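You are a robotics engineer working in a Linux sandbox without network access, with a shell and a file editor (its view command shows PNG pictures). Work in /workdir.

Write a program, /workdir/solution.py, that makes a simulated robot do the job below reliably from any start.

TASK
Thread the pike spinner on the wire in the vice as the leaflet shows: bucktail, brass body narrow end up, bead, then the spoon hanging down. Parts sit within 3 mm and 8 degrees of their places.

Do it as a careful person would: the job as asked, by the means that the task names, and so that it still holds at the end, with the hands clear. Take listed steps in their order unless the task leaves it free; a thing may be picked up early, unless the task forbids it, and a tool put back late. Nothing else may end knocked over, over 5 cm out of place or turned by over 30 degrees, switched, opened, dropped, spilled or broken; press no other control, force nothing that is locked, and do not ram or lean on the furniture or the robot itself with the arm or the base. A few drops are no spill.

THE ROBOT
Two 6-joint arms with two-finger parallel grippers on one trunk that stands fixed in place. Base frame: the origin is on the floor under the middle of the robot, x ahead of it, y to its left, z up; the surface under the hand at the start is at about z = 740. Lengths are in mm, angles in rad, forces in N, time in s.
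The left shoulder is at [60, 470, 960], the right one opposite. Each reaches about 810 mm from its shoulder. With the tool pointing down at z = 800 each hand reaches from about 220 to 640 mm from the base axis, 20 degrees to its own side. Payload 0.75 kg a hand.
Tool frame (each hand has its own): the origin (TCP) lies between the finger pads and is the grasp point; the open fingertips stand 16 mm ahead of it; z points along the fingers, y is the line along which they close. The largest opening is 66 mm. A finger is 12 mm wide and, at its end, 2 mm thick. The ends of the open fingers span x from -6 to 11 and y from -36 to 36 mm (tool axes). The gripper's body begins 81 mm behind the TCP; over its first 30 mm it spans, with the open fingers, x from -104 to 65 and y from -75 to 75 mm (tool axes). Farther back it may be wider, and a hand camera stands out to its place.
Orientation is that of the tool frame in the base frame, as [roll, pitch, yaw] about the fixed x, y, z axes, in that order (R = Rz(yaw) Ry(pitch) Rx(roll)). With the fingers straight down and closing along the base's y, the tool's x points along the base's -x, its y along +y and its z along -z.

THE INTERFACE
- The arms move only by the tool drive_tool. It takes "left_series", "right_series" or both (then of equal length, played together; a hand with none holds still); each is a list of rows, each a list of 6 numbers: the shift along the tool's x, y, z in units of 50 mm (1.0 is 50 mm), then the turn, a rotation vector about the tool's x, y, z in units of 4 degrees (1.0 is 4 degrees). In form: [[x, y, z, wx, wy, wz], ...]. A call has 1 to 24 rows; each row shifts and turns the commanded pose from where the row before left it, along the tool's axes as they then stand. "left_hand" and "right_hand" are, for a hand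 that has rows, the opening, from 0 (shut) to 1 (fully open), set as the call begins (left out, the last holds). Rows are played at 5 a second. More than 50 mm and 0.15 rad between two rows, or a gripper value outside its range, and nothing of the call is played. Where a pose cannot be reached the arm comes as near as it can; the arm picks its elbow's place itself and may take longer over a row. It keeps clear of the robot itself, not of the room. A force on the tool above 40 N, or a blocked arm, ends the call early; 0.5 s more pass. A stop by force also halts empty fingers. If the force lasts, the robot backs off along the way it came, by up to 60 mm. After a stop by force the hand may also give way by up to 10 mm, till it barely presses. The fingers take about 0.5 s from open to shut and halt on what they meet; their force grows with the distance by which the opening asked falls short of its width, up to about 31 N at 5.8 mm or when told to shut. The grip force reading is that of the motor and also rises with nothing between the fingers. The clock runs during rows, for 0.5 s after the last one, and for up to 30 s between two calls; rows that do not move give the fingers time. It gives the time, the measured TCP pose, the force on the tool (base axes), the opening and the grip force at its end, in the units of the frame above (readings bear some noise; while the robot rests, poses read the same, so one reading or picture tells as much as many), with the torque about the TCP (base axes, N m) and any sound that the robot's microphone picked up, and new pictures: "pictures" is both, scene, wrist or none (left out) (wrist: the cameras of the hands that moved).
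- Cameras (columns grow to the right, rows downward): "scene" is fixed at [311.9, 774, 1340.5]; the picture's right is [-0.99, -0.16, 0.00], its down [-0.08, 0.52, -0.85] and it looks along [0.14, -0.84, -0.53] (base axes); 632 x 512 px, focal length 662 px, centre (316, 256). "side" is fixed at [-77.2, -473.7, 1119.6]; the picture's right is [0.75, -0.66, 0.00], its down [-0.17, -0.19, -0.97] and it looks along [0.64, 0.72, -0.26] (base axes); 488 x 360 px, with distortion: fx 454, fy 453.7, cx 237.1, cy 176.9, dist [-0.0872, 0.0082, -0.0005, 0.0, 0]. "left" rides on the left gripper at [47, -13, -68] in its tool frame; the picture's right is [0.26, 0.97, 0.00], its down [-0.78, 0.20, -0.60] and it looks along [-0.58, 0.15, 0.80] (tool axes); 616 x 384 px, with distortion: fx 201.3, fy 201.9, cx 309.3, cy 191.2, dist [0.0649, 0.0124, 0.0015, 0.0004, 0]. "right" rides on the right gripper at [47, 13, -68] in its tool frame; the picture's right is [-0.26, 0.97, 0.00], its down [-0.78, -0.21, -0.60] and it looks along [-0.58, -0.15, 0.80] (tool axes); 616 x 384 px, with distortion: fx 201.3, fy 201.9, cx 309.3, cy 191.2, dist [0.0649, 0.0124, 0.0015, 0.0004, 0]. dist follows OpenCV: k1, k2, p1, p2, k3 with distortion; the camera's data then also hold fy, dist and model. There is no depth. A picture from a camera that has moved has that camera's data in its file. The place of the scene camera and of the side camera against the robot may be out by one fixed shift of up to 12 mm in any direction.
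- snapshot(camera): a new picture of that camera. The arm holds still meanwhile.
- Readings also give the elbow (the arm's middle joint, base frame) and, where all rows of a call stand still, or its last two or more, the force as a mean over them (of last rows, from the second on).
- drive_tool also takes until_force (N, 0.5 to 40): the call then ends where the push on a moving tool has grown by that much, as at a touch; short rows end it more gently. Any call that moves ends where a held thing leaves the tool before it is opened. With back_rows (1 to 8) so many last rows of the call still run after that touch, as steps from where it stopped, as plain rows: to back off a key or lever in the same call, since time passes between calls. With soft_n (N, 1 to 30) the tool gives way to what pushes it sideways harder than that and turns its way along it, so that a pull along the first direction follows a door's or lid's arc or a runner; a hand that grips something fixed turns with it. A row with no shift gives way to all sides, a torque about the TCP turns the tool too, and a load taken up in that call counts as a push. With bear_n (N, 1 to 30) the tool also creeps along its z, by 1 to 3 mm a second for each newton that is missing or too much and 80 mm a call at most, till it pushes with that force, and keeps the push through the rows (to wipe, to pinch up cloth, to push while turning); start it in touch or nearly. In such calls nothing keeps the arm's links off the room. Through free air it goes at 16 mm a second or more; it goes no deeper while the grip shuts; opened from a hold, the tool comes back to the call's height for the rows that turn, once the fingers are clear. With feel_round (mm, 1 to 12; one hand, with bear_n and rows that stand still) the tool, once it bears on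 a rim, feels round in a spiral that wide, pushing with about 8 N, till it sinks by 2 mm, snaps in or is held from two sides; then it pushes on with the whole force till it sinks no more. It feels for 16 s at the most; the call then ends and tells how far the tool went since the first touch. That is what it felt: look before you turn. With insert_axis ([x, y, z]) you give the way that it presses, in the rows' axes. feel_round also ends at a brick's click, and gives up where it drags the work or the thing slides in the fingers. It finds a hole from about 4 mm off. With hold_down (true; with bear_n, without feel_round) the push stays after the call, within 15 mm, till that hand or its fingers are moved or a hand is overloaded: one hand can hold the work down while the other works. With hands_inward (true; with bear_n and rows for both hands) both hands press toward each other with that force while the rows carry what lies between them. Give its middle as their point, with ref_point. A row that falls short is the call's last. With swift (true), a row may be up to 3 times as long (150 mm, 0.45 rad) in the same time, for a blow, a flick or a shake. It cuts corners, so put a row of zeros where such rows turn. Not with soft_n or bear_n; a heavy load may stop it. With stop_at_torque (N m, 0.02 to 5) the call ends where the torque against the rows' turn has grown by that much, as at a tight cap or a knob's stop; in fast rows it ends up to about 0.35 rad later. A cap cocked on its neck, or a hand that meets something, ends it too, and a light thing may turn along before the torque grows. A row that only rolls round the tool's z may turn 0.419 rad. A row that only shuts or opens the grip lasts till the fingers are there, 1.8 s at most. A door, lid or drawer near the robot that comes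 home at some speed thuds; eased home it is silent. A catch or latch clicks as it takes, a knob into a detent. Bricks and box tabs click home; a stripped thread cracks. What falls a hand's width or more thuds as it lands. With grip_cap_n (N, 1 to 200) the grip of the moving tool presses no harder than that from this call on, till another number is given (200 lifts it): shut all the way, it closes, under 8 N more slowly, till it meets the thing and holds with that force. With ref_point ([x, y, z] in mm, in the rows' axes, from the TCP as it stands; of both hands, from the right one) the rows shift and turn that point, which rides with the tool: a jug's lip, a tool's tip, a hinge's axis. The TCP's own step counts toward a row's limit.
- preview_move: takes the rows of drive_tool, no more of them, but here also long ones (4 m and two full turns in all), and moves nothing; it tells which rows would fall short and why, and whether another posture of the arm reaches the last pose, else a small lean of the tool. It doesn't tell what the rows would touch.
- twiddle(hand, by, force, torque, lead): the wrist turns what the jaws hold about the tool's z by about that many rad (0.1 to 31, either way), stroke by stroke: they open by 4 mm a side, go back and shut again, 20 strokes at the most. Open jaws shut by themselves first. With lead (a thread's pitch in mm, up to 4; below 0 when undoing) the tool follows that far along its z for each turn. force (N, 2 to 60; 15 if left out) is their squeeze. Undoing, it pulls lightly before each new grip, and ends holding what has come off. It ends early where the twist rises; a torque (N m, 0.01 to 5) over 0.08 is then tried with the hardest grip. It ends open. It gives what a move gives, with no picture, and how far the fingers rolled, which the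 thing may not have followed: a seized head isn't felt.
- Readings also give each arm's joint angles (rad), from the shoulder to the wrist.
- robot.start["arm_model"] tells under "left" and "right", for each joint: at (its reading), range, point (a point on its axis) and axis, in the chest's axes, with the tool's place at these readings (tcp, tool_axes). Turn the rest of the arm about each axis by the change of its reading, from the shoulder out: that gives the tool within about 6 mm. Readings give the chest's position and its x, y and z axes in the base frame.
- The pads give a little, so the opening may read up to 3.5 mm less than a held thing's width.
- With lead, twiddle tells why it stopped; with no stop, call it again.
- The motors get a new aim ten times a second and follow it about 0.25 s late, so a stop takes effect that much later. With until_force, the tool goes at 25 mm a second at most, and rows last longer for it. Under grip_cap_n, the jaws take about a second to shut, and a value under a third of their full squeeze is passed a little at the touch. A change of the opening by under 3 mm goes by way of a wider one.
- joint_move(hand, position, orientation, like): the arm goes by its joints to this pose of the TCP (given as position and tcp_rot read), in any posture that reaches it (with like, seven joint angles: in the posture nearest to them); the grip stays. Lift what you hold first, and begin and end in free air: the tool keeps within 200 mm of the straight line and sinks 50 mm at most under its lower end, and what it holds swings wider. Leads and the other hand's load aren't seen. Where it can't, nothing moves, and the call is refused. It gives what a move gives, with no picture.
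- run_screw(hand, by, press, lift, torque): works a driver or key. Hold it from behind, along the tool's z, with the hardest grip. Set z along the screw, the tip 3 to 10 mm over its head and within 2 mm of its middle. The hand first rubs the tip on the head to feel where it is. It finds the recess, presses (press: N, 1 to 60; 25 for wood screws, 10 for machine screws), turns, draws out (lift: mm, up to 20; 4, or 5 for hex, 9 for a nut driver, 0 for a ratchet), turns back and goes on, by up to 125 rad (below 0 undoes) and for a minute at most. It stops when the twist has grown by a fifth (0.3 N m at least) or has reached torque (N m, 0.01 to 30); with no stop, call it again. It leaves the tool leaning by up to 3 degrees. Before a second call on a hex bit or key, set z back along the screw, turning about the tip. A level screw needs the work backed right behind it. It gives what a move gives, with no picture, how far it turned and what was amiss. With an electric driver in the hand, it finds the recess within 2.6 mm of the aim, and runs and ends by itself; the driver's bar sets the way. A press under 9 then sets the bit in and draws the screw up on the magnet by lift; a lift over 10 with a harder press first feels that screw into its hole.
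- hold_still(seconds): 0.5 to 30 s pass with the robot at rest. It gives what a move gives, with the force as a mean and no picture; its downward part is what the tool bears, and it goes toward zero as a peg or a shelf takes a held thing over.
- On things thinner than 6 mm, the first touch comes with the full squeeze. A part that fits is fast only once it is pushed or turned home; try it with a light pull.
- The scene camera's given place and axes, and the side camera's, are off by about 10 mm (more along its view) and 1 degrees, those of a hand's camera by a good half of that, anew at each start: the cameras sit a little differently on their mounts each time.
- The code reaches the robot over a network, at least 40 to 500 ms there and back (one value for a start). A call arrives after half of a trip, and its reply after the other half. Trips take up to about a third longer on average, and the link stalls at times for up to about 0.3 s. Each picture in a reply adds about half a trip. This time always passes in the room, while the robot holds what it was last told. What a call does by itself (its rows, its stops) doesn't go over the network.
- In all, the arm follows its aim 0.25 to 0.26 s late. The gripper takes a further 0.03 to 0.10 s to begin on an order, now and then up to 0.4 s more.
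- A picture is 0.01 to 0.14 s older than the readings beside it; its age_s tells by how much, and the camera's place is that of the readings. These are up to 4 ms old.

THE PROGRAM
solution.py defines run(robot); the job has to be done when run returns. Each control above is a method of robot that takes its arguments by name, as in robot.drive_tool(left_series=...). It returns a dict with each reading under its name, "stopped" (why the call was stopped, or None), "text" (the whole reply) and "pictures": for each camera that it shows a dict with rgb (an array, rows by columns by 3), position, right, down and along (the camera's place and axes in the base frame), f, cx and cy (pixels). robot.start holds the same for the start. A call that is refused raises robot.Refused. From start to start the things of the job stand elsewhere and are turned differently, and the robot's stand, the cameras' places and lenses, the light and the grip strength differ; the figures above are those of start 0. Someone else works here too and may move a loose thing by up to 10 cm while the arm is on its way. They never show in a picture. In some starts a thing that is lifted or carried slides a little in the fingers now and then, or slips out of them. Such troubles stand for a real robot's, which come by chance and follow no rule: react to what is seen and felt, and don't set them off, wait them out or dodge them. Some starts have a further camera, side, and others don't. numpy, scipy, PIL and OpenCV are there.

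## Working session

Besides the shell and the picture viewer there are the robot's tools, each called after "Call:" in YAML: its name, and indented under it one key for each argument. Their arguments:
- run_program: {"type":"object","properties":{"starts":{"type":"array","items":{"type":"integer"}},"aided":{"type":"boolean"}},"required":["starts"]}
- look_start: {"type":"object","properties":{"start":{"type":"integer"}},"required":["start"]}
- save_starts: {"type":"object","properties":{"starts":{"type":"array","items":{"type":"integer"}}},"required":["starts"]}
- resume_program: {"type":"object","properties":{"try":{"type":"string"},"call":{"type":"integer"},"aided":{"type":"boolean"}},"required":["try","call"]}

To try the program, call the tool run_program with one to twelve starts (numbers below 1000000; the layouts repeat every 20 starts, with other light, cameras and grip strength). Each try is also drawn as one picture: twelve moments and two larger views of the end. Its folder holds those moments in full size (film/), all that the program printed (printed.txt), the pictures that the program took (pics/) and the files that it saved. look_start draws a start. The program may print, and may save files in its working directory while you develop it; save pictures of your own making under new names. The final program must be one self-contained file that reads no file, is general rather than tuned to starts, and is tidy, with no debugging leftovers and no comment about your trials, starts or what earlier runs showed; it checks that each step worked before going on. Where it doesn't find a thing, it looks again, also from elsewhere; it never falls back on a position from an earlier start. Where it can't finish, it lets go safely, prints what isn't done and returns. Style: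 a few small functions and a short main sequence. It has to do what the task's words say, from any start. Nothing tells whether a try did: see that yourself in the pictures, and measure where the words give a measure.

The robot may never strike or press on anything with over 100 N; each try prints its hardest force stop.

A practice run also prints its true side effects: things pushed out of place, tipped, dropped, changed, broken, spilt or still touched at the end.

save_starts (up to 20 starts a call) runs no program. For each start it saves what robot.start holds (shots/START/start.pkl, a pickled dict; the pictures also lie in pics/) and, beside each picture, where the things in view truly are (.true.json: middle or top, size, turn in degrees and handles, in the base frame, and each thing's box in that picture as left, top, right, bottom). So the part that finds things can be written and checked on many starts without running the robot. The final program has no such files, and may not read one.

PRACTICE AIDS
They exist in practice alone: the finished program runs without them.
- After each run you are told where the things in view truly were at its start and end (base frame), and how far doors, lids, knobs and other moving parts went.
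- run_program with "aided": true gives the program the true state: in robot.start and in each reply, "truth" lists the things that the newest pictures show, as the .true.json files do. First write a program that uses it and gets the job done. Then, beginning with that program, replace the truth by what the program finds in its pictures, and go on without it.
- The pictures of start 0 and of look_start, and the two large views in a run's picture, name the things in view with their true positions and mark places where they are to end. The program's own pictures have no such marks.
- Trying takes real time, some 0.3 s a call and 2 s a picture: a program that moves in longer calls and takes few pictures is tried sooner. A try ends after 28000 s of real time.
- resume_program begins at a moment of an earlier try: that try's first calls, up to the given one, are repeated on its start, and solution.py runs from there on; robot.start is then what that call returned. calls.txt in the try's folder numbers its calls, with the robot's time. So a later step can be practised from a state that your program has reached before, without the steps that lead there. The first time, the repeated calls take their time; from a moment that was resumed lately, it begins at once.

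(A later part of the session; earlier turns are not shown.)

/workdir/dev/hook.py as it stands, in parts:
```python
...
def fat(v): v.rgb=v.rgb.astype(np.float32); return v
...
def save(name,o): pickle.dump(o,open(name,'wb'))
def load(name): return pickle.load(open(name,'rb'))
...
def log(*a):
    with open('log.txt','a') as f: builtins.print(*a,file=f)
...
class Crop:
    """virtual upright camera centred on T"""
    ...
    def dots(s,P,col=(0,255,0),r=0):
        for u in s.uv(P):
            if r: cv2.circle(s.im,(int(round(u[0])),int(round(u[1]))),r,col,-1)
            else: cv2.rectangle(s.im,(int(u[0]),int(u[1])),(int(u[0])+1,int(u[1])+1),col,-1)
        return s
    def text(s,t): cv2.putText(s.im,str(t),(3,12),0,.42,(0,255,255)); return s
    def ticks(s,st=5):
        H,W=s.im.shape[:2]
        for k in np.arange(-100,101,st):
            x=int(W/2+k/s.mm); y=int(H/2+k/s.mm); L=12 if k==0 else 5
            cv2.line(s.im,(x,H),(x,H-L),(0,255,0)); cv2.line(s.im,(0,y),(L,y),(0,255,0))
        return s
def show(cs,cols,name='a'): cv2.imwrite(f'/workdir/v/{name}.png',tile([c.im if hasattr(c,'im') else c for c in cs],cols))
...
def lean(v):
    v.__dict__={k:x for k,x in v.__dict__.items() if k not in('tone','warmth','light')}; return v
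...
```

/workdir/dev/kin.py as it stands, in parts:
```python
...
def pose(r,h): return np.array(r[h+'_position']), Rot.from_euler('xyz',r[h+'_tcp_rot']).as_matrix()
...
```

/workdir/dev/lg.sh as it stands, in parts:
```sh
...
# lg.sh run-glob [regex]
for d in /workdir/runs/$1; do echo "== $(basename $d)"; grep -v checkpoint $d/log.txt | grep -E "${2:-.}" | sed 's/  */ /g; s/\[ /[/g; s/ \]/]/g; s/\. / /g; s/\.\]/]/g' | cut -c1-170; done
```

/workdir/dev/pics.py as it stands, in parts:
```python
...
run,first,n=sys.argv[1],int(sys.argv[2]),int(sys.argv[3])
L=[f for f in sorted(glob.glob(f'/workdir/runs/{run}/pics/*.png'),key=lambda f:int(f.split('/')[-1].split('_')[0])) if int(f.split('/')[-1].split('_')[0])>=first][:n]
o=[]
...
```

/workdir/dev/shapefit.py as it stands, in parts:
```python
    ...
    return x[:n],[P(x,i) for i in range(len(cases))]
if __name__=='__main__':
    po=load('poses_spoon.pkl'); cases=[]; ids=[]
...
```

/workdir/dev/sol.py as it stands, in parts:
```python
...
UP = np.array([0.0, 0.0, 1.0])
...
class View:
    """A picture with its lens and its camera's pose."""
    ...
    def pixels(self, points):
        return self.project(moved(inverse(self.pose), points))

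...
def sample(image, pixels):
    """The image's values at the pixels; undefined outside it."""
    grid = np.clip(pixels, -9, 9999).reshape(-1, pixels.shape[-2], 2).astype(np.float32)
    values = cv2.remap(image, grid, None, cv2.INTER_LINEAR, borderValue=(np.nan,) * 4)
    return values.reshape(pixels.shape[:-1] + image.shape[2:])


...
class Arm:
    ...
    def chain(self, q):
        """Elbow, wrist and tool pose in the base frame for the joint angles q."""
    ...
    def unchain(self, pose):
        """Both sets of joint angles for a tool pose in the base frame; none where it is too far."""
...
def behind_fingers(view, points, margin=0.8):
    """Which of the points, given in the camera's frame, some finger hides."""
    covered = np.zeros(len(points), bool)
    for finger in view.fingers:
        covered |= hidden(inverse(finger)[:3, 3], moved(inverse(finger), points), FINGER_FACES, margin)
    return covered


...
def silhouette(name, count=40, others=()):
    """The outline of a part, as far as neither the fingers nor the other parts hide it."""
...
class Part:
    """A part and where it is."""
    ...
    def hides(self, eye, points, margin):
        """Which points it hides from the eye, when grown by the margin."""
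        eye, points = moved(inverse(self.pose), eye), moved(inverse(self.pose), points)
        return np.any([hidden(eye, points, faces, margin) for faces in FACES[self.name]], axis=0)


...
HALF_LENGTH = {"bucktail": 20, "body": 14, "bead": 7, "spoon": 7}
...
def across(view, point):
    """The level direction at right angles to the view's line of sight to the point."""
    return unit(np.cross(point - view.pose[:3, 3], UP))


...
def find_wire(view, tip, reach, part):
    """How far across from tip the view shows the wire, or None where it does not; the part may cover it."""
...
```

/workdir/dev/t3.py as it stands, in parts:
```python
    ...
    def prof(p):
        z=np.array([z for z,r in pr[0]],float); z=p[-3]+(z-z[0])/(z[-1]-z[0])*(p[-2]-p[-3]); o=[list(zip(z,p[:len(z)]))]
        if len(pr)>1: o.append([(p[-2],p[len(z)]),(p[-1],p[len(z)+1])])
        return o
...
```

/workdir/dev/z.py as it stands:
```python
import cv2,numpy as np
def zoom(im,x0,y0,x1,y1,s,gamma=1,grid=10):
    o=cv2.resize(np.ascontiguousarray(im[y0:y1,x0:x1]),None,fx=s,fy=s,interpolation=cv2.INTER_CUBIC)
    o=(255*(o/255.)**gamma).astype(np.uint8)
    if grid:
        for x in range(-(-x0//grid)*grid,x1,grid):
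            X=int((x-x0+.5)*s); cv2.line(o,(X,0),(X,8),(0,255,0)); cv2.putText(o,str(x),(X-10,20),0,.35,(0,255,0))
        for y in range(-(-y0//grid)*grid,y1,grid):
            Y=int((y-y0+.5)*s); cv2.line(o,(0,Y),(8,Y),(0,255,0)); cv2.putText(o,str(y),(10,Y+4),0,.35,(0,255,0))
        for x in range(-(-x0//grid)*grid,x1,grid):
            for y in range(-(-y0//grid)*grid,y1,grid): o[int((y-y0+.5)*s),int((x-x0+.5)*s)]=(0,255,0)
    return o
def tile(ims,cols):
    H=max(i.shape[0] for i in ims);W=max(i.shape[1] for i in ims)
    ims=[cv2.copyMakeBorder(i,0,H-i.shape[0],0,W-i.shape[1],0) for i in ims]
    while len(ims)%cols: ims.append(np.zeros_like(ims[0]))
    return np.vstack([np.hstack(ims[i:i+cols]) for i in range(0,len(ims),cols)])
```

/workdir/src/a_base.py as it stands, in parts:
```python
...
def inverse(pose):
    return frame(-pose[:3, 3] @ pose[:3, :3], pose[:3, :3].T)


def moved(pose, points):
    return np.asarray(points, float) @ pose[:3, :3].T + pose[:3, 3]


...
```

```bash
cd /workdir/dev && cat > t34.py <<'EOF'
from hook import *
import json,sys
def replay(run,call,side,count):
    R=f'/workdir/runs/{run}/'
    name,W,tool,hold,o,t=load(R+f'd_hold_{call}.pkl'); v0=fat(W[0]); ck=min((f for f in glob.glob(R+'ck_*')),key=lambda f:abs(int(f.split('_')[-1][:-4])-call)); arm=load(ck)['room'].arms[side=='right']
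    def pic(f):
        j=json.load(open(f[:-4]+'.json')); j['rgb']=cv2.imread(f)[...,::-1]; return View(j)
    L=sorted(glob.glob(R+f'pics/*_{side}.png'),key=lambda f:int(f.split('/')[-1].split('_')[0]))
    L=[f for f in L if call-5<int(f.split('/')[-1].split('_')[0])<call+120]
    k=int(np.argmin([np.abs(pic(f).rgb-v0.rgb).mean() for f in L]))
    given=inverse(arm.chain(v0.joints)[2])@pic(L[k]).pose
    out=[]
    for f in L[k:k+count]:
        v=pic(f); q=min(arm.unchain(v.pose@inverse(given)),key=lambda q:abs(q-v0.joints).sum()); v.pose=arm.tool(q)@arm.mount; v.fingers=v0.fingers
        out.append((f.split('/')[-1],v,Part(name,arm.tool(q)@o[0])))
    return out
if __name__=='__main__':
  cs=[]
  for a in sys.argv[1:]:
    run,call,side=a.split(',')
    for n,v,part in replay(run,int(call),side,5):
        tip=np.array([0,0,942.]); w=find_wire(v,tip,9,part)
        print(n,w,across(v,tip),v.pose[:3,3],v.pixels(np.array([tip,tip-20*UP])).round().tolist())
        c=Crop(v,[0,0,935],.2,(300,400),.6).ticks().dots(moved(part.pose,silhouette(part.name)(v,inverse(v.pose)@part.pose)[0])).dots(tip-np.outer(np.arange(0,40,4),UP),(0,0,255)).text(n)
        if w is not None: c.dots(tip+w*across(v,tip)-np.outer(np.arange(0,40,4),UP),(255,0,0))
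        cs.append(c)
  show(cs,5)
EOF
rm -f ../v/a.png; python3 t34.py 039_start44,249,left 039_start35,336,left 039_start35,445,left
```

```text
290_left.png None [-0.6 -0.8  0. ] [-65.37  48.78 927.95] [[320.0, 103.0], [338.0, 34.0]]
293_left.png 6.198332176500365 [-0.84 -0.55  0.  ] [-49.97  75.99 912.83] [[239.0, 113.0], [241.0, 54.0]]
297_left.png None [-0.52 -0.85  0.  ] [-71.43  43.6  931.97] [[346.0, 91.0], [372.0, 16.0]]
300_left.png None [-0.52 -0.86  0.  ] [-70.95  42.87 922.59] [[337.0, 119.0], [359.0, 57.0]]
307_left.png None [-0.51 -0.86  0.  ] [-70.94  42.4  898.3 ] [[320.0, 172.0], [335.0, 130.0]]
380_left.png None [-0.56 -0.83  0.  ] [-67.55  46.08 924.58] [[326.0, 114.0], [345.0, 50.0]]
383_left.png 8.010902367354 [-0.82 -0.57  0.  ] [-50.91  74.12 910.43] [[244.0, 121.0], [247.0, 66.0]]
387_left.png None [-0.48 -0.88  0.  ] [-73.01  40.39 928.83] [[351.0, 103.0], [376.0, 33.0]]
390_left.png None [-0.47 -0.88  0.  ] [-73.29  39.17 922.96] [[345.0, 128.0], [367.0, 69.0]]
397_left.png None [-0.48 -0.87  0.  ] [-73.8   40.92 894.85] [[320.0, 184.0], [334.0, 145.0]]
494_left.png None [-0.55 -0.84  0.  ] [-69.19  45.46 927.04] [[331.0, 109.0], [351.0, 43.0]]
497_left.png 5.167816999302674 [-0.84 -0.54  0.  ] [-45.46  70.38 911.04] [[236.0, 121.0], [238.0, 60.0]]
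501_left.png None [-0.51 -0.86  0.  ] [-72.48  42.58 924.83] [[341.0, 111.0], [364.0, 46.0]]
504_left.png None [-0.5  -0.86  0.  ] [-70.46  41.23 919.14] [[335.0, 129.0], [355.0, 70.0]]
513_left.png None [-0.5  -0.87  0.  ] [-70.69  40.53 922.24] [[340.0, 122.0], [362.0, 60.0]]
```

View /workdir/v/a.png

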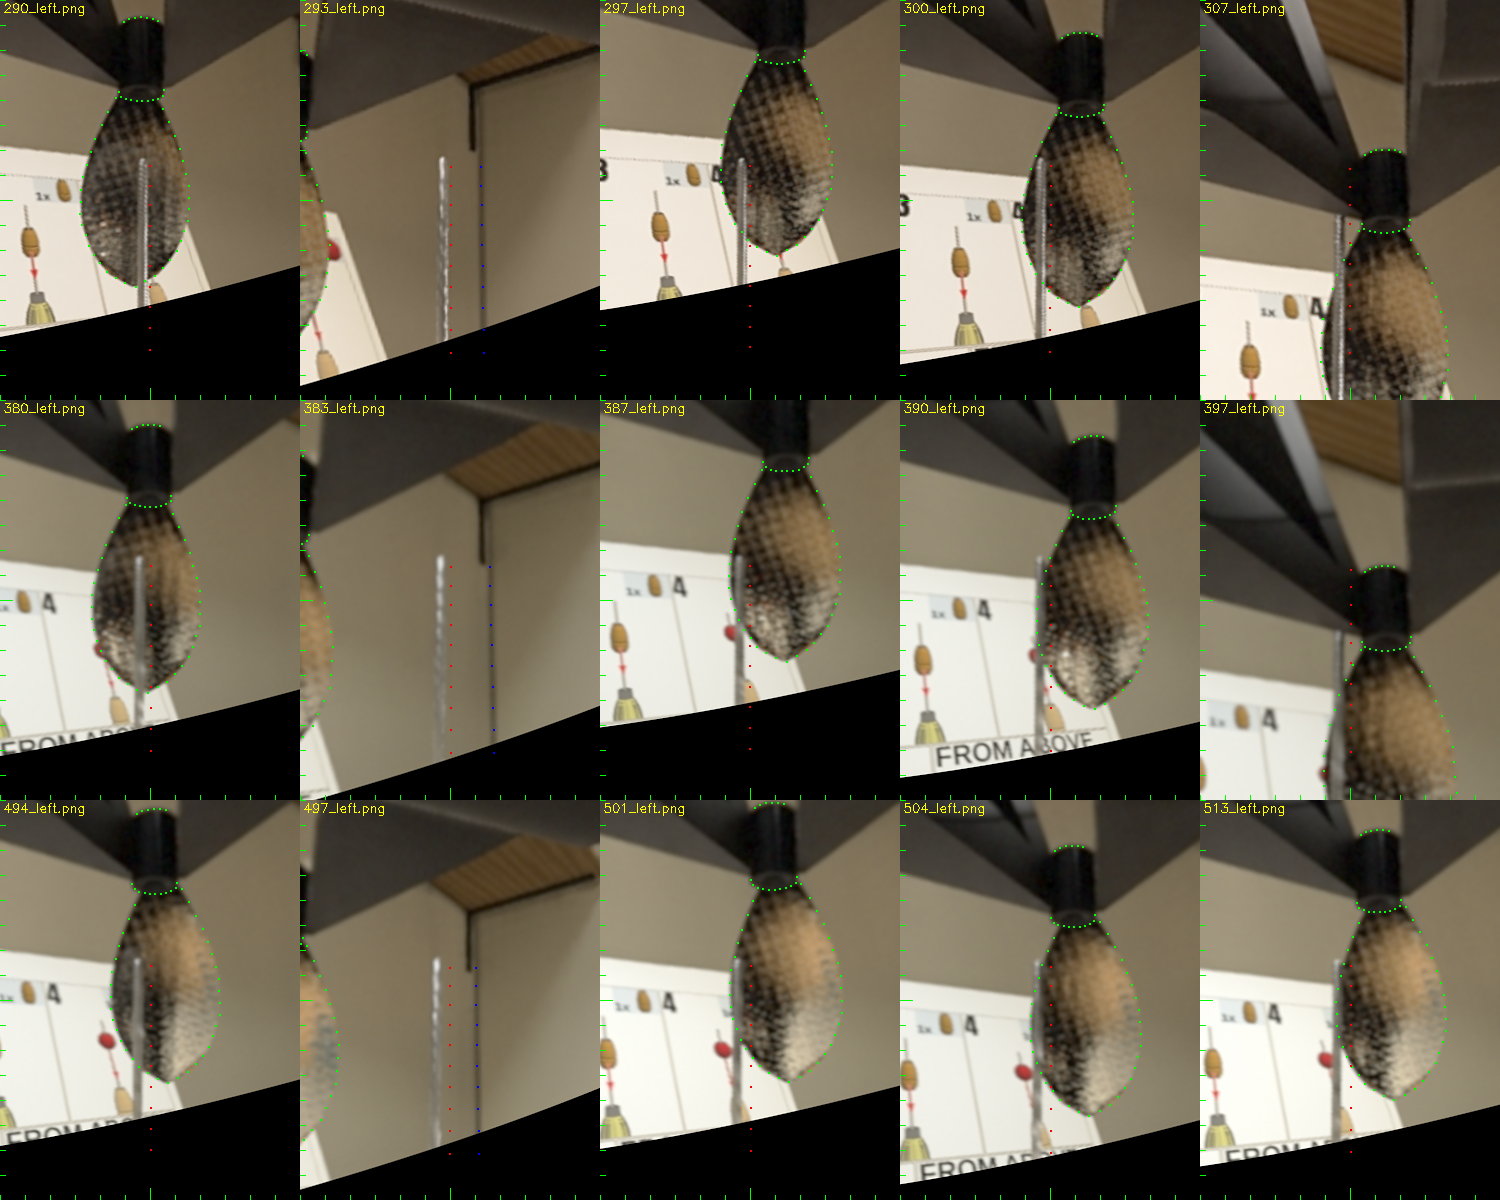

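```bash
cd /workdir/dev && cat > t36.py <<'EOF'
# dataset of wire views: (tag, view, part, true tip)
from hook import *
import re,os
from t34 import replay
D=[]
for R in sorted(glob.glob('/workdir/runs/0[23][0-9]_*')):
    if not os.path.exists(R+'/log.txt') or int(R.split('/')[-1][:3])<29: continue
    ep=None
    for l in open(R+'/log.txt'):
        w=l.split()
        if len(w)<3: continue
        if w[1]=='pick': ep=dict(name=w[2],side=w[3],s=[],low=False)
        elif ep and w[1]=='alone': ep['alone']=int(w[0])
        elif ep and w[1]=='sight': ep['s'].append((int(w[0]),np.array(re.search(r'tip \[([^\]]*)\]',l).group(1).split(),float)))
        elif ep and w[1]=='lowered': ep['low']=True
        elif ep and w[1]=='seat' and ep['low'] and 'alone' in ep:
            ok=float(w[4])>.58; tip=ep['s'][-1][1] if ok else np.array([1.2,1.2,942])
            tag=R.split('/')[-1]+' '+ep['name']
            try:
                name,W,tool,hold,o,t=load(R+f"/d_hold_{ep['alone']}.pkl")
            except Exception as e: ep=None; continue
            D.append((tag+' own0',W[0],Part(name,tool@o[0]),tip))
            if ok:
              for k,(n,_) in enumerate(ep['s'][:2]+ep['s'][-1:]):
                name,W,tool,hold,o,t=load(R+f'/d_hold_{n}.pkl')
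                D.append((tag+f' oth{k+1}',W[1],Part(name,tool@o[0]),tip)); D.append((tag+f' own{k+1}',W[0],Part(name,tool@o[0]),tip))
            if ep['s'][0][0]-ep['alone']>6:
                for n,v,part in replay(R.split('/')[-1],ep['alone'],ep['side'],5)[1:]:
                    if np.linalg.norm(part.pose[:2,3])>15: v.rgb=v.rgb.astype(np.float16); D.append((tag+' side '+n,lean(v),part,tip))
            ep=None
for n,v,part in replay('035_start43',309,'right',5)[1:]:
    v.rgb=v.rgb.astype(np.float16); D.append(('035_start43 spoon side '+n,lean(v),part,np.array([0,0,942.])))
save('/tmp/wires.pkl',D); print(len(D),sum('side' in d[0] for d in D))
EOF
time python3 t36.py; free -g | head -2
```

```text
677 36
               total        used        free      shared  buff/cache   available
Mem:               3           0           1           0           1           3
real	0m17.480s
user	0m8.986s
sys	0m5.042s
```

```bash
cd /workdir/dev && cat > t37.py <<'EOF'
from hook import *
import sys,collections
D=load('/tmp/wires.pkl')
def profile(view,tip,reach,part,behind):
    heights, offsets = np.arange(-42, 20, 0.75), np.arange(-reach - 2, reach + 2.05, 0.1)
    points = tip + heights[:, None, None] * UP + offsets[:, None] * across(view, tip)
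    strip = gaussian_filter1d(sample(view.tone, view.pixels(points)), 1, axis=0)
    covered = behind_fingers(view, moved(inverse(view.pose), points.reshape(-1, 3)), 1.5)
    front = covered|part.hides(view.pose[:3, 3], points.reshape(-1, 3), 1.5)
    covered |= part.hides(view.pose[:3, 3], 2 * points.reshape(-1, 3) - view.pose[:3, 3], 1.5)
    return heights,offsets,strip.astype(np.float16),covered.reshape(strip.shape[:2]),front.reshape(strip.shape[:2])
P=[]
for tag,v,part,tip in D:
    v=copy(v); fat(v)
    low=moved(part.pose,[0,0,-HALF_LENGTH[part.name]])[2]-tip[2]
    top=tip+min(0,low)*UP*('side' not in tag)
    P.append((tag,low,np.linalg.norm(v.pose[:3,3]-tip))+profile(v,top,14,part,0))
save('/tmp/prof.pkl',P)
EOF
time python3 t37.py
cat > t38.py <<'EOF'
from hook import *
import sys,collections
P=load('/tmp/prof.pkl')
def detect(H,O,strip,cov,front,shift,reach,above=0,prior=0,behind=True,sat=4,ret=False):
    k=np.abs(O-shift)<=reach+2.01; O=O[k]-shift; strip=strip[:,k].astype(np.float32); strip[(cov if behind else front)[:,k]]=np.nan
    ridge = np.minimum(*(np.linalg.norm(strip[:, 20:-20] - beside, axis=2) for beside in (strip[:, 4:-36], strip[:, 36:-4])))
    O=O[20:-20]; r=ridge/(ridge+sat)
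    lo,hi=r[H<-3],r[H>6]
    shown=np.isfinite(lo).sum(0)
    score = gaussian_filter1d(np.nansum(lo, 0) / (shown + 12), 2); usual=np.quantile(score, 0.3)
    up=gaussian_filter1d(np.nansum(hi,0)/(np.isfinite(hi).sum(0)+4),2); up=np.maximum(up-usual,0)
    best=(score-above*up-prior*O**2).argmax()
    near = np.maximum(score - 0.6 * score[best] - 0.4 * usual, 0) * (np.abs(np.arange(len(score)) - best) < 14)
    in_sight = shown[best] > 12 and shown[np.abs(O) < reach / 2].min() > 12
    if ret: return O,score,up,shown
    return near @ O / near.sum()+shift if in_sight and score[best]-above*up[best] - usual > 0.15 else None
if __name__=='__main__':
  for kw in eval(sys.argv[1]):
    C=collections.Counter(); bad=collections.defaultdict(list)
    for tag,low,dist,*p in P:
        kind=tag.split()[2]
        if kind not in('own0','oth1','side'): continue
        for shift in(-4,-2,0,2,4):
            o=detect(*p,shift,9,**kw); res='none' if o is None else 'ok' if abs(o)<2.2 else 'BAD'
            C[kind,res]+=1
            if res=='BAD': bad[tag].append((shift,round(o,1)))
    print(kw,sorted(C.items()))
    for t,b in bad.items(): print('   ',t,[(s,float(o)) for s,o in b])
EOF
python3 t38.py "[{},dict(above=.7),dict(above=1),dict(above=1,prior=.001),dict(above=1,prior=.001,behind=False)]"
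```

```text
{} [(('oth1', 'BAD'), 10), (('oth1', 'ok'), 445), (('own0', 'none'), 135), (('own0', 'ok'), 340), (('side', 'BAD'), 16), (('side', 'none'), 49), (('side', 'ok'), 115)]
    035_start35 bucktail side 145_right.png [(2, 10.1), (4, 10.3)]
    035_start37 spoon oth1 [(-4, 3.5), (-2, 3.5), (0, 3.5), (2, 3.5), (4, 3.5)]
    035_start40 body oth1 [(-4, 3.2), (-2, 3.2), (0, 3.2), (2, 3.2), (4, 3.2)]
    039_start35 spoon side 383_left.png [(2, 9.7), (4, 9.7)]
    039_start35 spoon side 497_left.png [(-2, 6.7), (0, 6.8), (2, 6.8), (4, 6.8)]
    039_start44 spoon side 293_left.png [(0, 7.8), (2, 7.8), (4, 7.8)]
    039_start55 spoon side 387_left.png [(-4, 4.2), (-2, 4.2), (0, 4.2), (2, 4.2), (4, 4.2)]
{'above': 0.7} [(('oth1', 'BAD'), 13), (('oth1', 'ok'), 442), (('own0', 'none'), 135), (('own0', 'ok'), 340), (('side', 'BAD'), 16), (('side', 'none'), 49), (('side', 'ok'), 115)]
    029_start31 spoon oth1 [(0, 7.7)]
    035_start35 bucktail side 145_right.png [(2, 10.1), (4, 10.3)]
    035_start37 spoon oth1 [(-4, 3.6), (-2, 3.6), (0, 3.6), (2, 3.6), (4, 3.6)]
    035_start40 body oth1 [(-4, 3.2), (-2, 3.2), (0, 3.2), (2, 3.2), (4, 3.2)]
    035_start41 bucktail oth1 [(2, 9.7), (4, 9.7)]
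    035_start52 spoon side 311_left.png [(-2, 6.5), (0, 6.6), (2, 6.6), (4, 6.6)]
    039_start55 spoon side 387_left.png [(-4, 4.2), (-2, 4.2), (0, 4.2), (2, 4.2), (4, 4.2)]
    039_start63 spoon side 459_right.png [(-4, 3.4), (-2, 3.4), (0, 3.4), (2, 3.4), (4, 3.4)]
{'above': 1} [(('oth1', 'BAD'), 18), (('oth1', 'ok'), 437), (('own0', 'none'), 135), (('own0', 'ok'), 340), (('side', 'BAD'), 16), (('side', 'none'), 49), (('side', 'ok'), 115)]
    029_start31 spoon oth1 [(-2, 6.4), (0, 7.7), (2, 7.7), (4, 7.7)]
    035_start35 bucktail side 145_right.png [(2, 10.1), (4, 10.3)]
    035_start37 spoon oth1 [(-4, 3.6), (-2, 3.6), (0, 3.6), (2, 3.6), (4, 3.6)]
    035_start39 spoon oth1 [(-2, 5.8)]
    035_start40 body oth1 [(-4, 3.2), (-2, 3.2), (0, 3.2), (2, 3.2), (4, 3.2)]
    035_start41 bucktail oth1 [(0, 8.3), (2, 9.7), (4, 9.7)]
    035_start52 spoon side 311_left.png [(-2, 6.5), (0, 6.6), (2, 6.6), (4, 6.6)]
    039_start55 spoon side 387_left.png [(-4, 4.2), (-2, 4.2), (0, 4.2), (2, 4.2), (4, 4.2)]
    039_start63 spoon side 459_right.png [(-4, 3.4), (-2, 3.4), (0, 3.4), (2, 3.4), (4, 3.4)]
{'above': 1, 'prior': 0.001} [(('oth1', 'BAD'), 16), (('oth1', 'ok'), 439), (('own0', 'none'), 135), (('own0', 'ok'), 340), (('side', 'BAD'), 15), (('side', 'none'), 49), (('side', 'ok'), 116)]
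    029_start31 spoon oth1 [(0, 7.7), (4, 7.7)]
    035_start35 bucktail side 145_right.png [(2, 10.1), (4, 10.3)]
    035_start37 spoon oth1 [(-4, 3.6), (-2, 3.6), (0, 3.6), (2, 3.6), (4, 3.6)]
    035_start39 spoon oth1 [(-2, 5.8)]
    035_start40 body oth1 [(-4, 3.1), (-2, 3.1), (0, 3.1), (2, 3.2), (4, 3.2)]
    035_start41 bucktail oth1 [(0, 8.3), (2, 9.7), (4, 9.7)]
    035_start52 spoon side 311_left.png [(0, 6.6), (2, 6.6), (4, 6.6)]
    039_start55 spoon side 387_left.png [(-4, 4.2), (-2, 4.2), (0, 4.2), (2, 4.2), (4, 4.2)]
    039_start63 spoon side 459_right.png [(-4, 3.4), (-2, 3.4), (0, 3.4), (2, 3.4), (4, 3.4)]
{'above': 1, 'prior': 0.001, 'behind': False} [(('oth1', 'BAD'), 16), (('oth1', 'ok'), 439), (('own0', 'BAD'), 8), (('own0', 'none'), 73), (('own0', 'ok'), 394), (('side', 'BAD'), 15), (('side', 'none'), 49), (('side', 'ok'), 116)]
    029_start31 spoon oth1 [(0, 7.7), (4, 7.7)]
    034_start32 spoon own0 [(-4, -2.2)]
    035_start35 bucktail side 145_right.png [(2, 10.1), (4, 10.3)]
    035_start37 spoon own0 [(-4, -2.9), (-2, -2.9), (0, -2.9), (2, -2.9), (4, -2.9)]
    035_start37 spoon oth1 [(-4, 3.6), (-2, 3.6), (0, 3.6), (2, 3.6), (4, 3.6)]
    035_start39 spoon oth1 [(-2, 5.8)]
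    035_start40 body oth1 [(-4, 3.1), (-2, 3.1), (0, 3.1), (2, 3.2), (4, 3.2)]
    035_start41 bucktail oth1 [(0, 8.3), (2, 9.7), (4, 9.7)]
    035_start52 spoon side 311_left.png [(0, 6.6), (2, 6.6), (4, 6.6)]
    039_start35 spoon own0 [(-4, -5.2), (4, 5.0)]
    039_start55 spoon side 387_left.png [(-4, 4.2), (-2, 4.2), (0, 4.2), (2, 4.2), (4, 4.2)]
    039_start63 spoon side 459_right.png [(-4, 3.4), (-2, 3.4), (0, 3.4), (2, 3.4), (4, 3.4)]
real	4m58.854s
user	6m10.262s
sys	1m41.938s
```

```bash
cd /workdir/dev && cat > t39.py <<'EOF'
from t38 import *
cs=[]
for tag,low,dist,H,O,strip,cov,front in P:
    if ' side ' not in tag: continue
    o,s,up,shown=detect(H,O,strip,cov,front,0,12,ret=True)
    im=np.nan_to_num(np.exp(strip.astype(np.float32)/30)-25)[::-1,:,::-1]; im=(255*np.clip(im/255,0,1)**.7); im[cov[::-1]]*=[1,.6,.6]
    im=cv2.resize(im.astype(np.uint8),(len(O)*3//4,200)); g=np.zeros((70,im.shape[1],3),np.uint8)
    for y,c in((s,(0,255,0)),(up,(0,0,255))): cv2.polylines(g,[np.c_[(o-O[0])*7.5,69-70*y].astype(np.int32)],False,c)
    cv2.line(g,(int(-O[0]*7.5),0),(int(-O[0]*7.5),70),(99,99,99))
    im=np.vstack([im,g]); cv2.putText(im,tag[:3]+tag[9:11]+' '+tag.split()[1]+' '+tag.split()[3][:4]+' %d'%dist,(2,12),0,.42,(0,255,255)); cs.append(im)
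show(cs,8)
EOF
rm -f ../v/a.png; python3 t39.py
```

```text
(no output)
```

View /workdir/v/a.png

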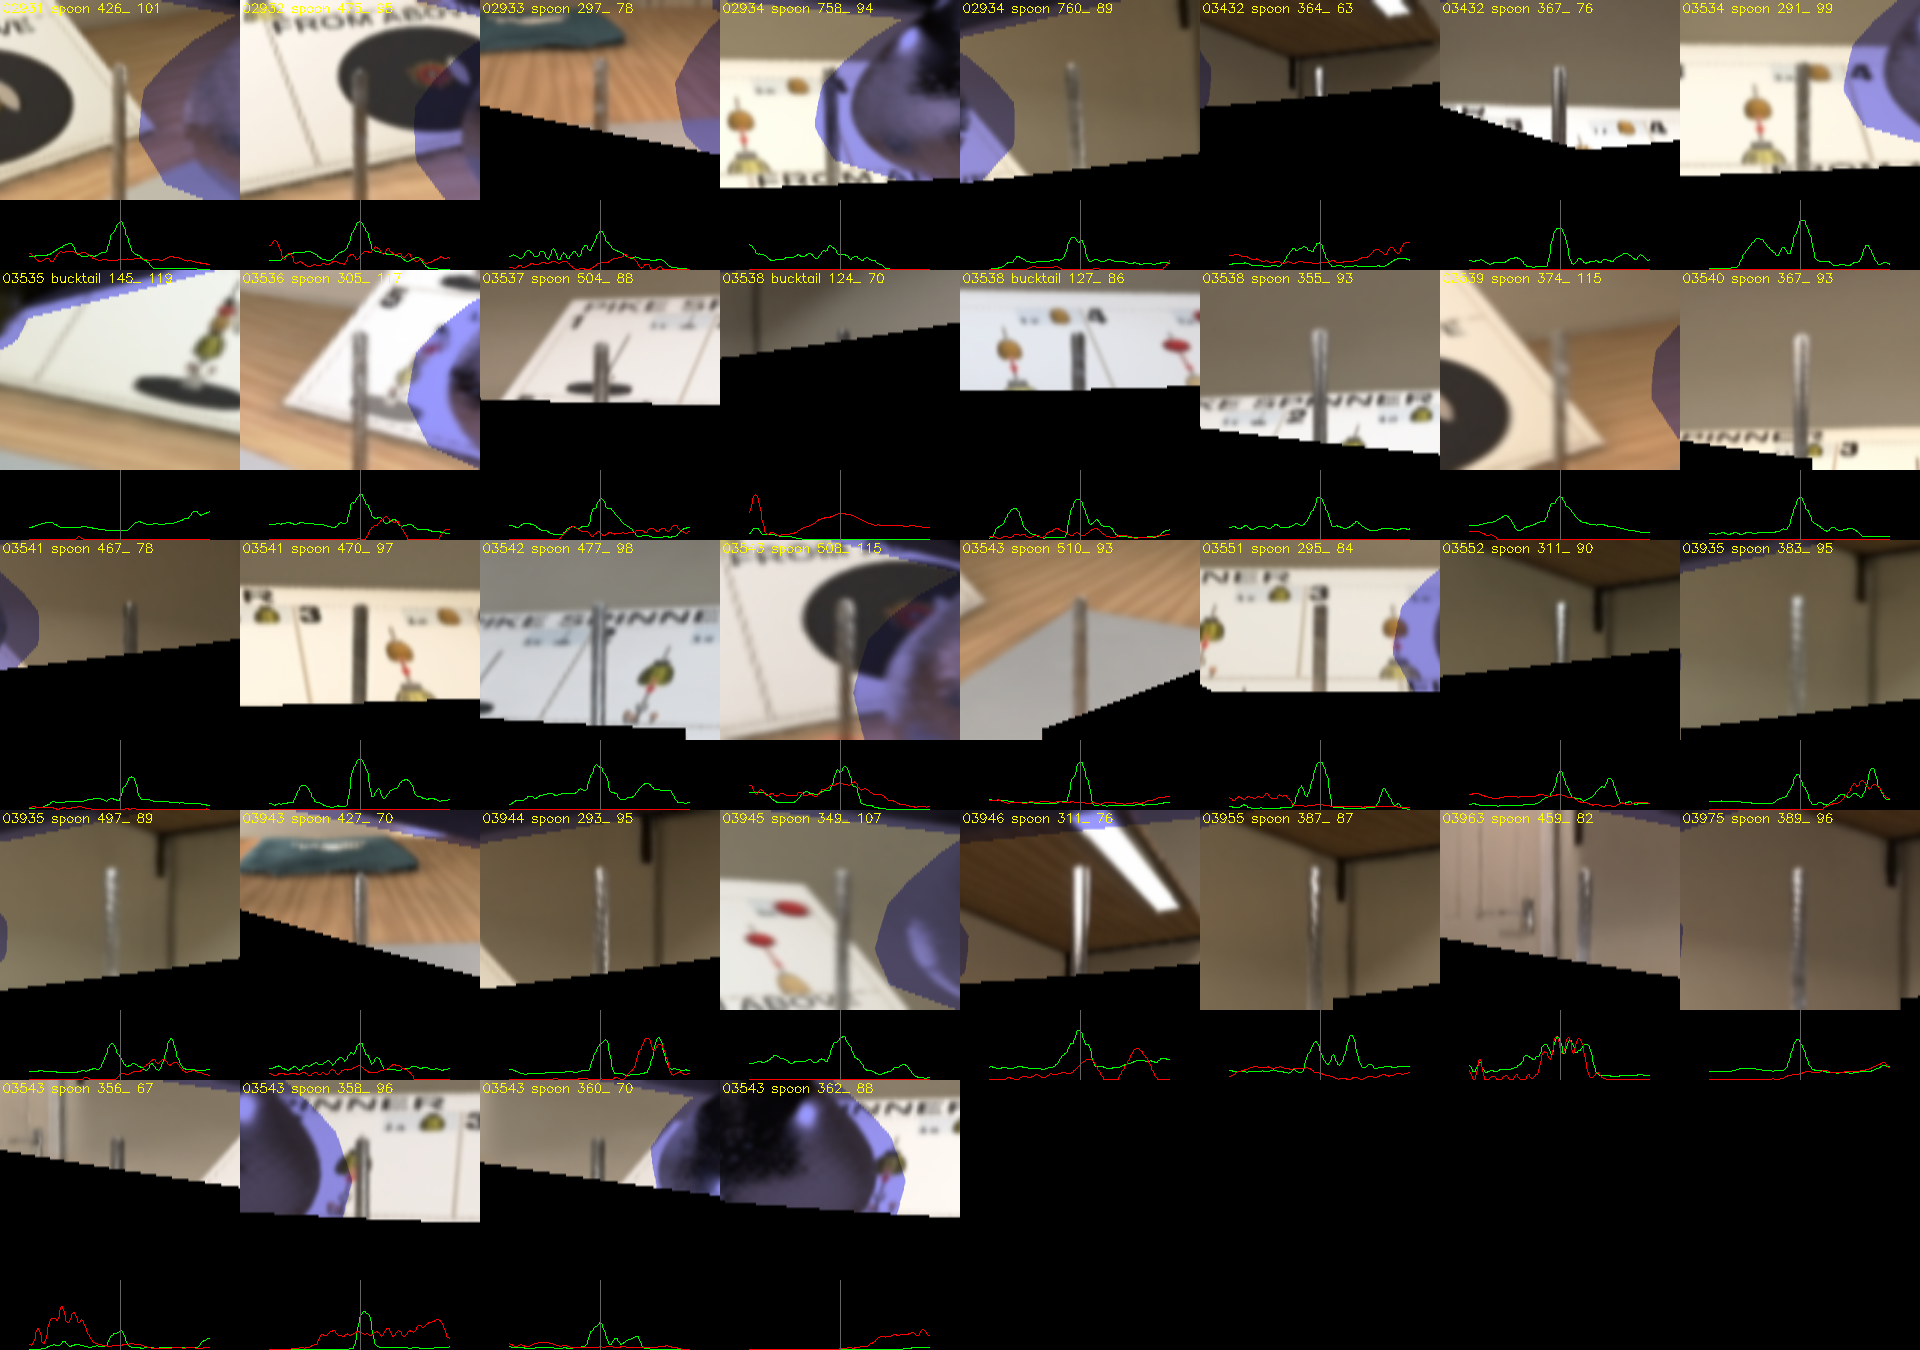

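```bash
cd /workdir/dev && cat > t40.py <<'EOF'
from t38 import *
def det(p,shift,reach,ratio,prior):
    O,score,up,shown=detect(*p,shift,reach,ret=True)
    score=score-np.quantile(score,.3); w=score/(1+(O/prior)**2); best=w.argmax(); close=np.abs(np.arange(len(score)) - best) < 14
    near=np.maximum(score-.6*score[best],0)*close
    rival=w[np.abs(O-O[best])>2].max()
    in_sight = shown[best] > 12 and shown[np.abs(O) < reach / 2].min() > 12
    return near@O/near.sum()+shift if in_sight and score[best]>.15 and rival<ratio*w[best] else None
for ratio,prior in ((9,99),(.8,99),(.7,99),(.6,99),(.7,12),(.6,12),(.5,12)):
    C=collections.Counter(); bad=collections.defaultdict(list)
    for tag,low,dist,*p in P:
        kind=tag.split()[2]
        if kind not in('own0','oth1','side'): continue
        for shift in(-4,-2,0,2,4):
            o=det(p,shift,9,ratio,prior); res='none' if o is None else 'ok' if abs(o)<2.2 else 'BAD'
            C[kind,res]+=1
            if res=='BAD' or(res=='none' and kind=='oth1'): bad[tag].append((shift,o and float(round(o,1))))
    print(ratio,prior,sorted(C.items()))
    if ratio<.8:
      for t,b in bad.items(): print('   ',t,b)
EOF
time python3 t40.py
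```

```text
9 99 [(('oth1', 'BAD'), 10), (('oth1', 'ok'), 445), (('own0', 'none'), 135), (('own0', 'ok'), 340), (('side', 'BAD'), 16), (('side', 'none'), 49), (('side', 'ok'), 115)]
0.8 99 [(('oth1', 'BAD'), 10), (('oth1', 'ok'), 445), (('own0', 'none'), 135), (('own0', 'ok'), 340), (('side', 'BAD'), 4), (('side', 'none'), 61), (('side', 'ok'), 115)]
0.7 99 [(('oth1', 'BAD'), 10), (('oth1', 'none'), 2), (('oth1', 'ok'), 443), (('own0', 'none'), 137), (('own0', 'ok'), 338), (('side', 'BAD'), 1), (('side', 'none'), 76), (('side', 'ok'), 103)]
    035_start34 body oth1 [(-4, None), (-2, None)]
    035_start35 bucktail side 145_right.png [(2, 10.1)]
    035_start37 spoon oth1 [(-4, 3.5), (-2, 3.5), (0, 3.5), (2, 3.5), (4, 3.5)]
    035_start40 body oth1 [(-4, 3.2), (-2, 3.2), (0, 3.2), (2, 3.2), (4, 3.2)]
0.6 99 [(('oth1', 'BAD'), 10), (('oth1', 'none'), 15), (('oth1', 'ok'), 430), (('own0', 'none'), 140), (('own0', 'ok'), 335), (('side', 'BAD'), 1), (('side', 'none'), 76), (('side', 'ok'), 103)]
    029_start34 bucktail oth1 [(4, None)]
    029_start34 bead oth1 [(-4, None), (-2, None), (0, None), (2, None), (4, None)]
    035_start34 bucktail oth1 [(2, None), (4, None)]
    035_start34 body oth1 [(-4, None), (-2, None), (0, None), (2, None), (4, None)]
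    035_start35 bucktail side 145_right.png [(2, 10.1)]
    035_start37 spoon oth1 [(-4, 3.5), (-2, 3.5), (0, 3.5), (2, 3.5), (4, 3.5)]
    035_start40 body oth1 [(-4, 3.2), (-2, 3.2), (0, 3.2), (2, 3.2), (4, 3.2)]
    035_start41 body oth1 [(2, None)]
    039_start44 bead oth1 [(-4, None)]
0.7 12 [(('oth1', 'BAD'), 10), (('oth1', 'none'), 2), (('oth1', 'ok'), 443), (('own0', 'none'), 136), (('own0', 'ok'), 339), (('side', 'BAD'), 2), (('side', 'none'), 68), (('side', 'ok'), 110)]
    035_start34 body oth1 [(-4, None), (-2, None)]
    035_start35 bucktail side 145_right.png [(2, 10.1)]
    035_start37 spoon oth1 [(-4, 3.5), (-2, 3.5), (0, 3.5), (2, 3.5), (4, 3.5)]
    035_start40 body oth1 [(-4, 3.1), (-2, 3.1), (0, 3.1), (2, 3.1), (4, 3.2)]
    039_start55 spoon side 387_left.png [(4, 4.2)]
0.6 12 [(('oth1', 'BAD'), 10), (('oth1', 'none'), 10), (('oth1', 'ok'), 435), (('own0', 'none'), 140), (('own0', 'ok'), 335), (('side', 'BAD'), 1), (('side', 'none'), 74), (('side', 'ok'), 105)]
    029_start34 bead oth1 [(-2, None), (0, None), (2, None), (4, None)]
    035_start34 body oth1 [(-4, None), (-2, None), (0, None), (2, None), (4, None)]
    035_start35 bucktail side 145_right.png [(2, 10.1)]
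    035_start37 spoon oth1 [(-4, 3.5), (-2, 3.5), (0, 3.5), (2, 3.5), (4, 3.5)]
    035_start40 body oth1 [(-4, 3.1), (-2, 3.1), (0, 3.1), (2, 3.1), (4, 3.2)]
    035_start41 body oth1 [(-4, None)]
0.5 12 [(('oth1', 'BAD'), 10), (('oth1', 'none'), 28), (('oth1', 'ok'), 417), (('own0', 'none'), 142), (('own0', 'ok'), 333), (('side', 'BAD'), 1), (('side', 'none'), 83), (('side', 'ok'), 96)]
    029_start31 body oth1 [(-4, None)]
    029_start34 bead oth1 [(-4, None), (-2, None), (0, None), (2, None), (4, None)]
    035_start34 bucktail oth1 [(4, None)]
    035_start34 body oth1 [(-4, None), (-2, None), (0, None), (2, None), (4, None)]
    035_start35 bucktail side 145_right.png [(2, 10.1)]
    035_start37 spoon oth1 [(-4, 3.5), (-2, 3.5), (0, 3.5), (2, 3.5), (4, 3.5)]
    035_start39 bucktail oth1 [(-4, None)]
    035_start39 spoon oth1 [(4, None)]
    035_start40 body oth1 [(-4, 3.1), (-2, 3.1), (0, 3.1), (2, 3.1), (4, 3.2)]
    035_start41 bucktail oth1 [(4, None)]
    035_start41 body oth1 [(-4, None), (-2, None), (0, None), (2, None)]
    035_start42 bucktail oth1 [(-2, None)]
    039_start44 bead oth1 [(-2, None), (0, None), (2, None), (4, None)]
    039_start55 bucktail oth1 [(4, None)]
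    039_start55 body oth1 [(-4, None), (-2, None), (0, None)]
real	0m9.282s
user	0m9.299s
sys	0m0.160s
```

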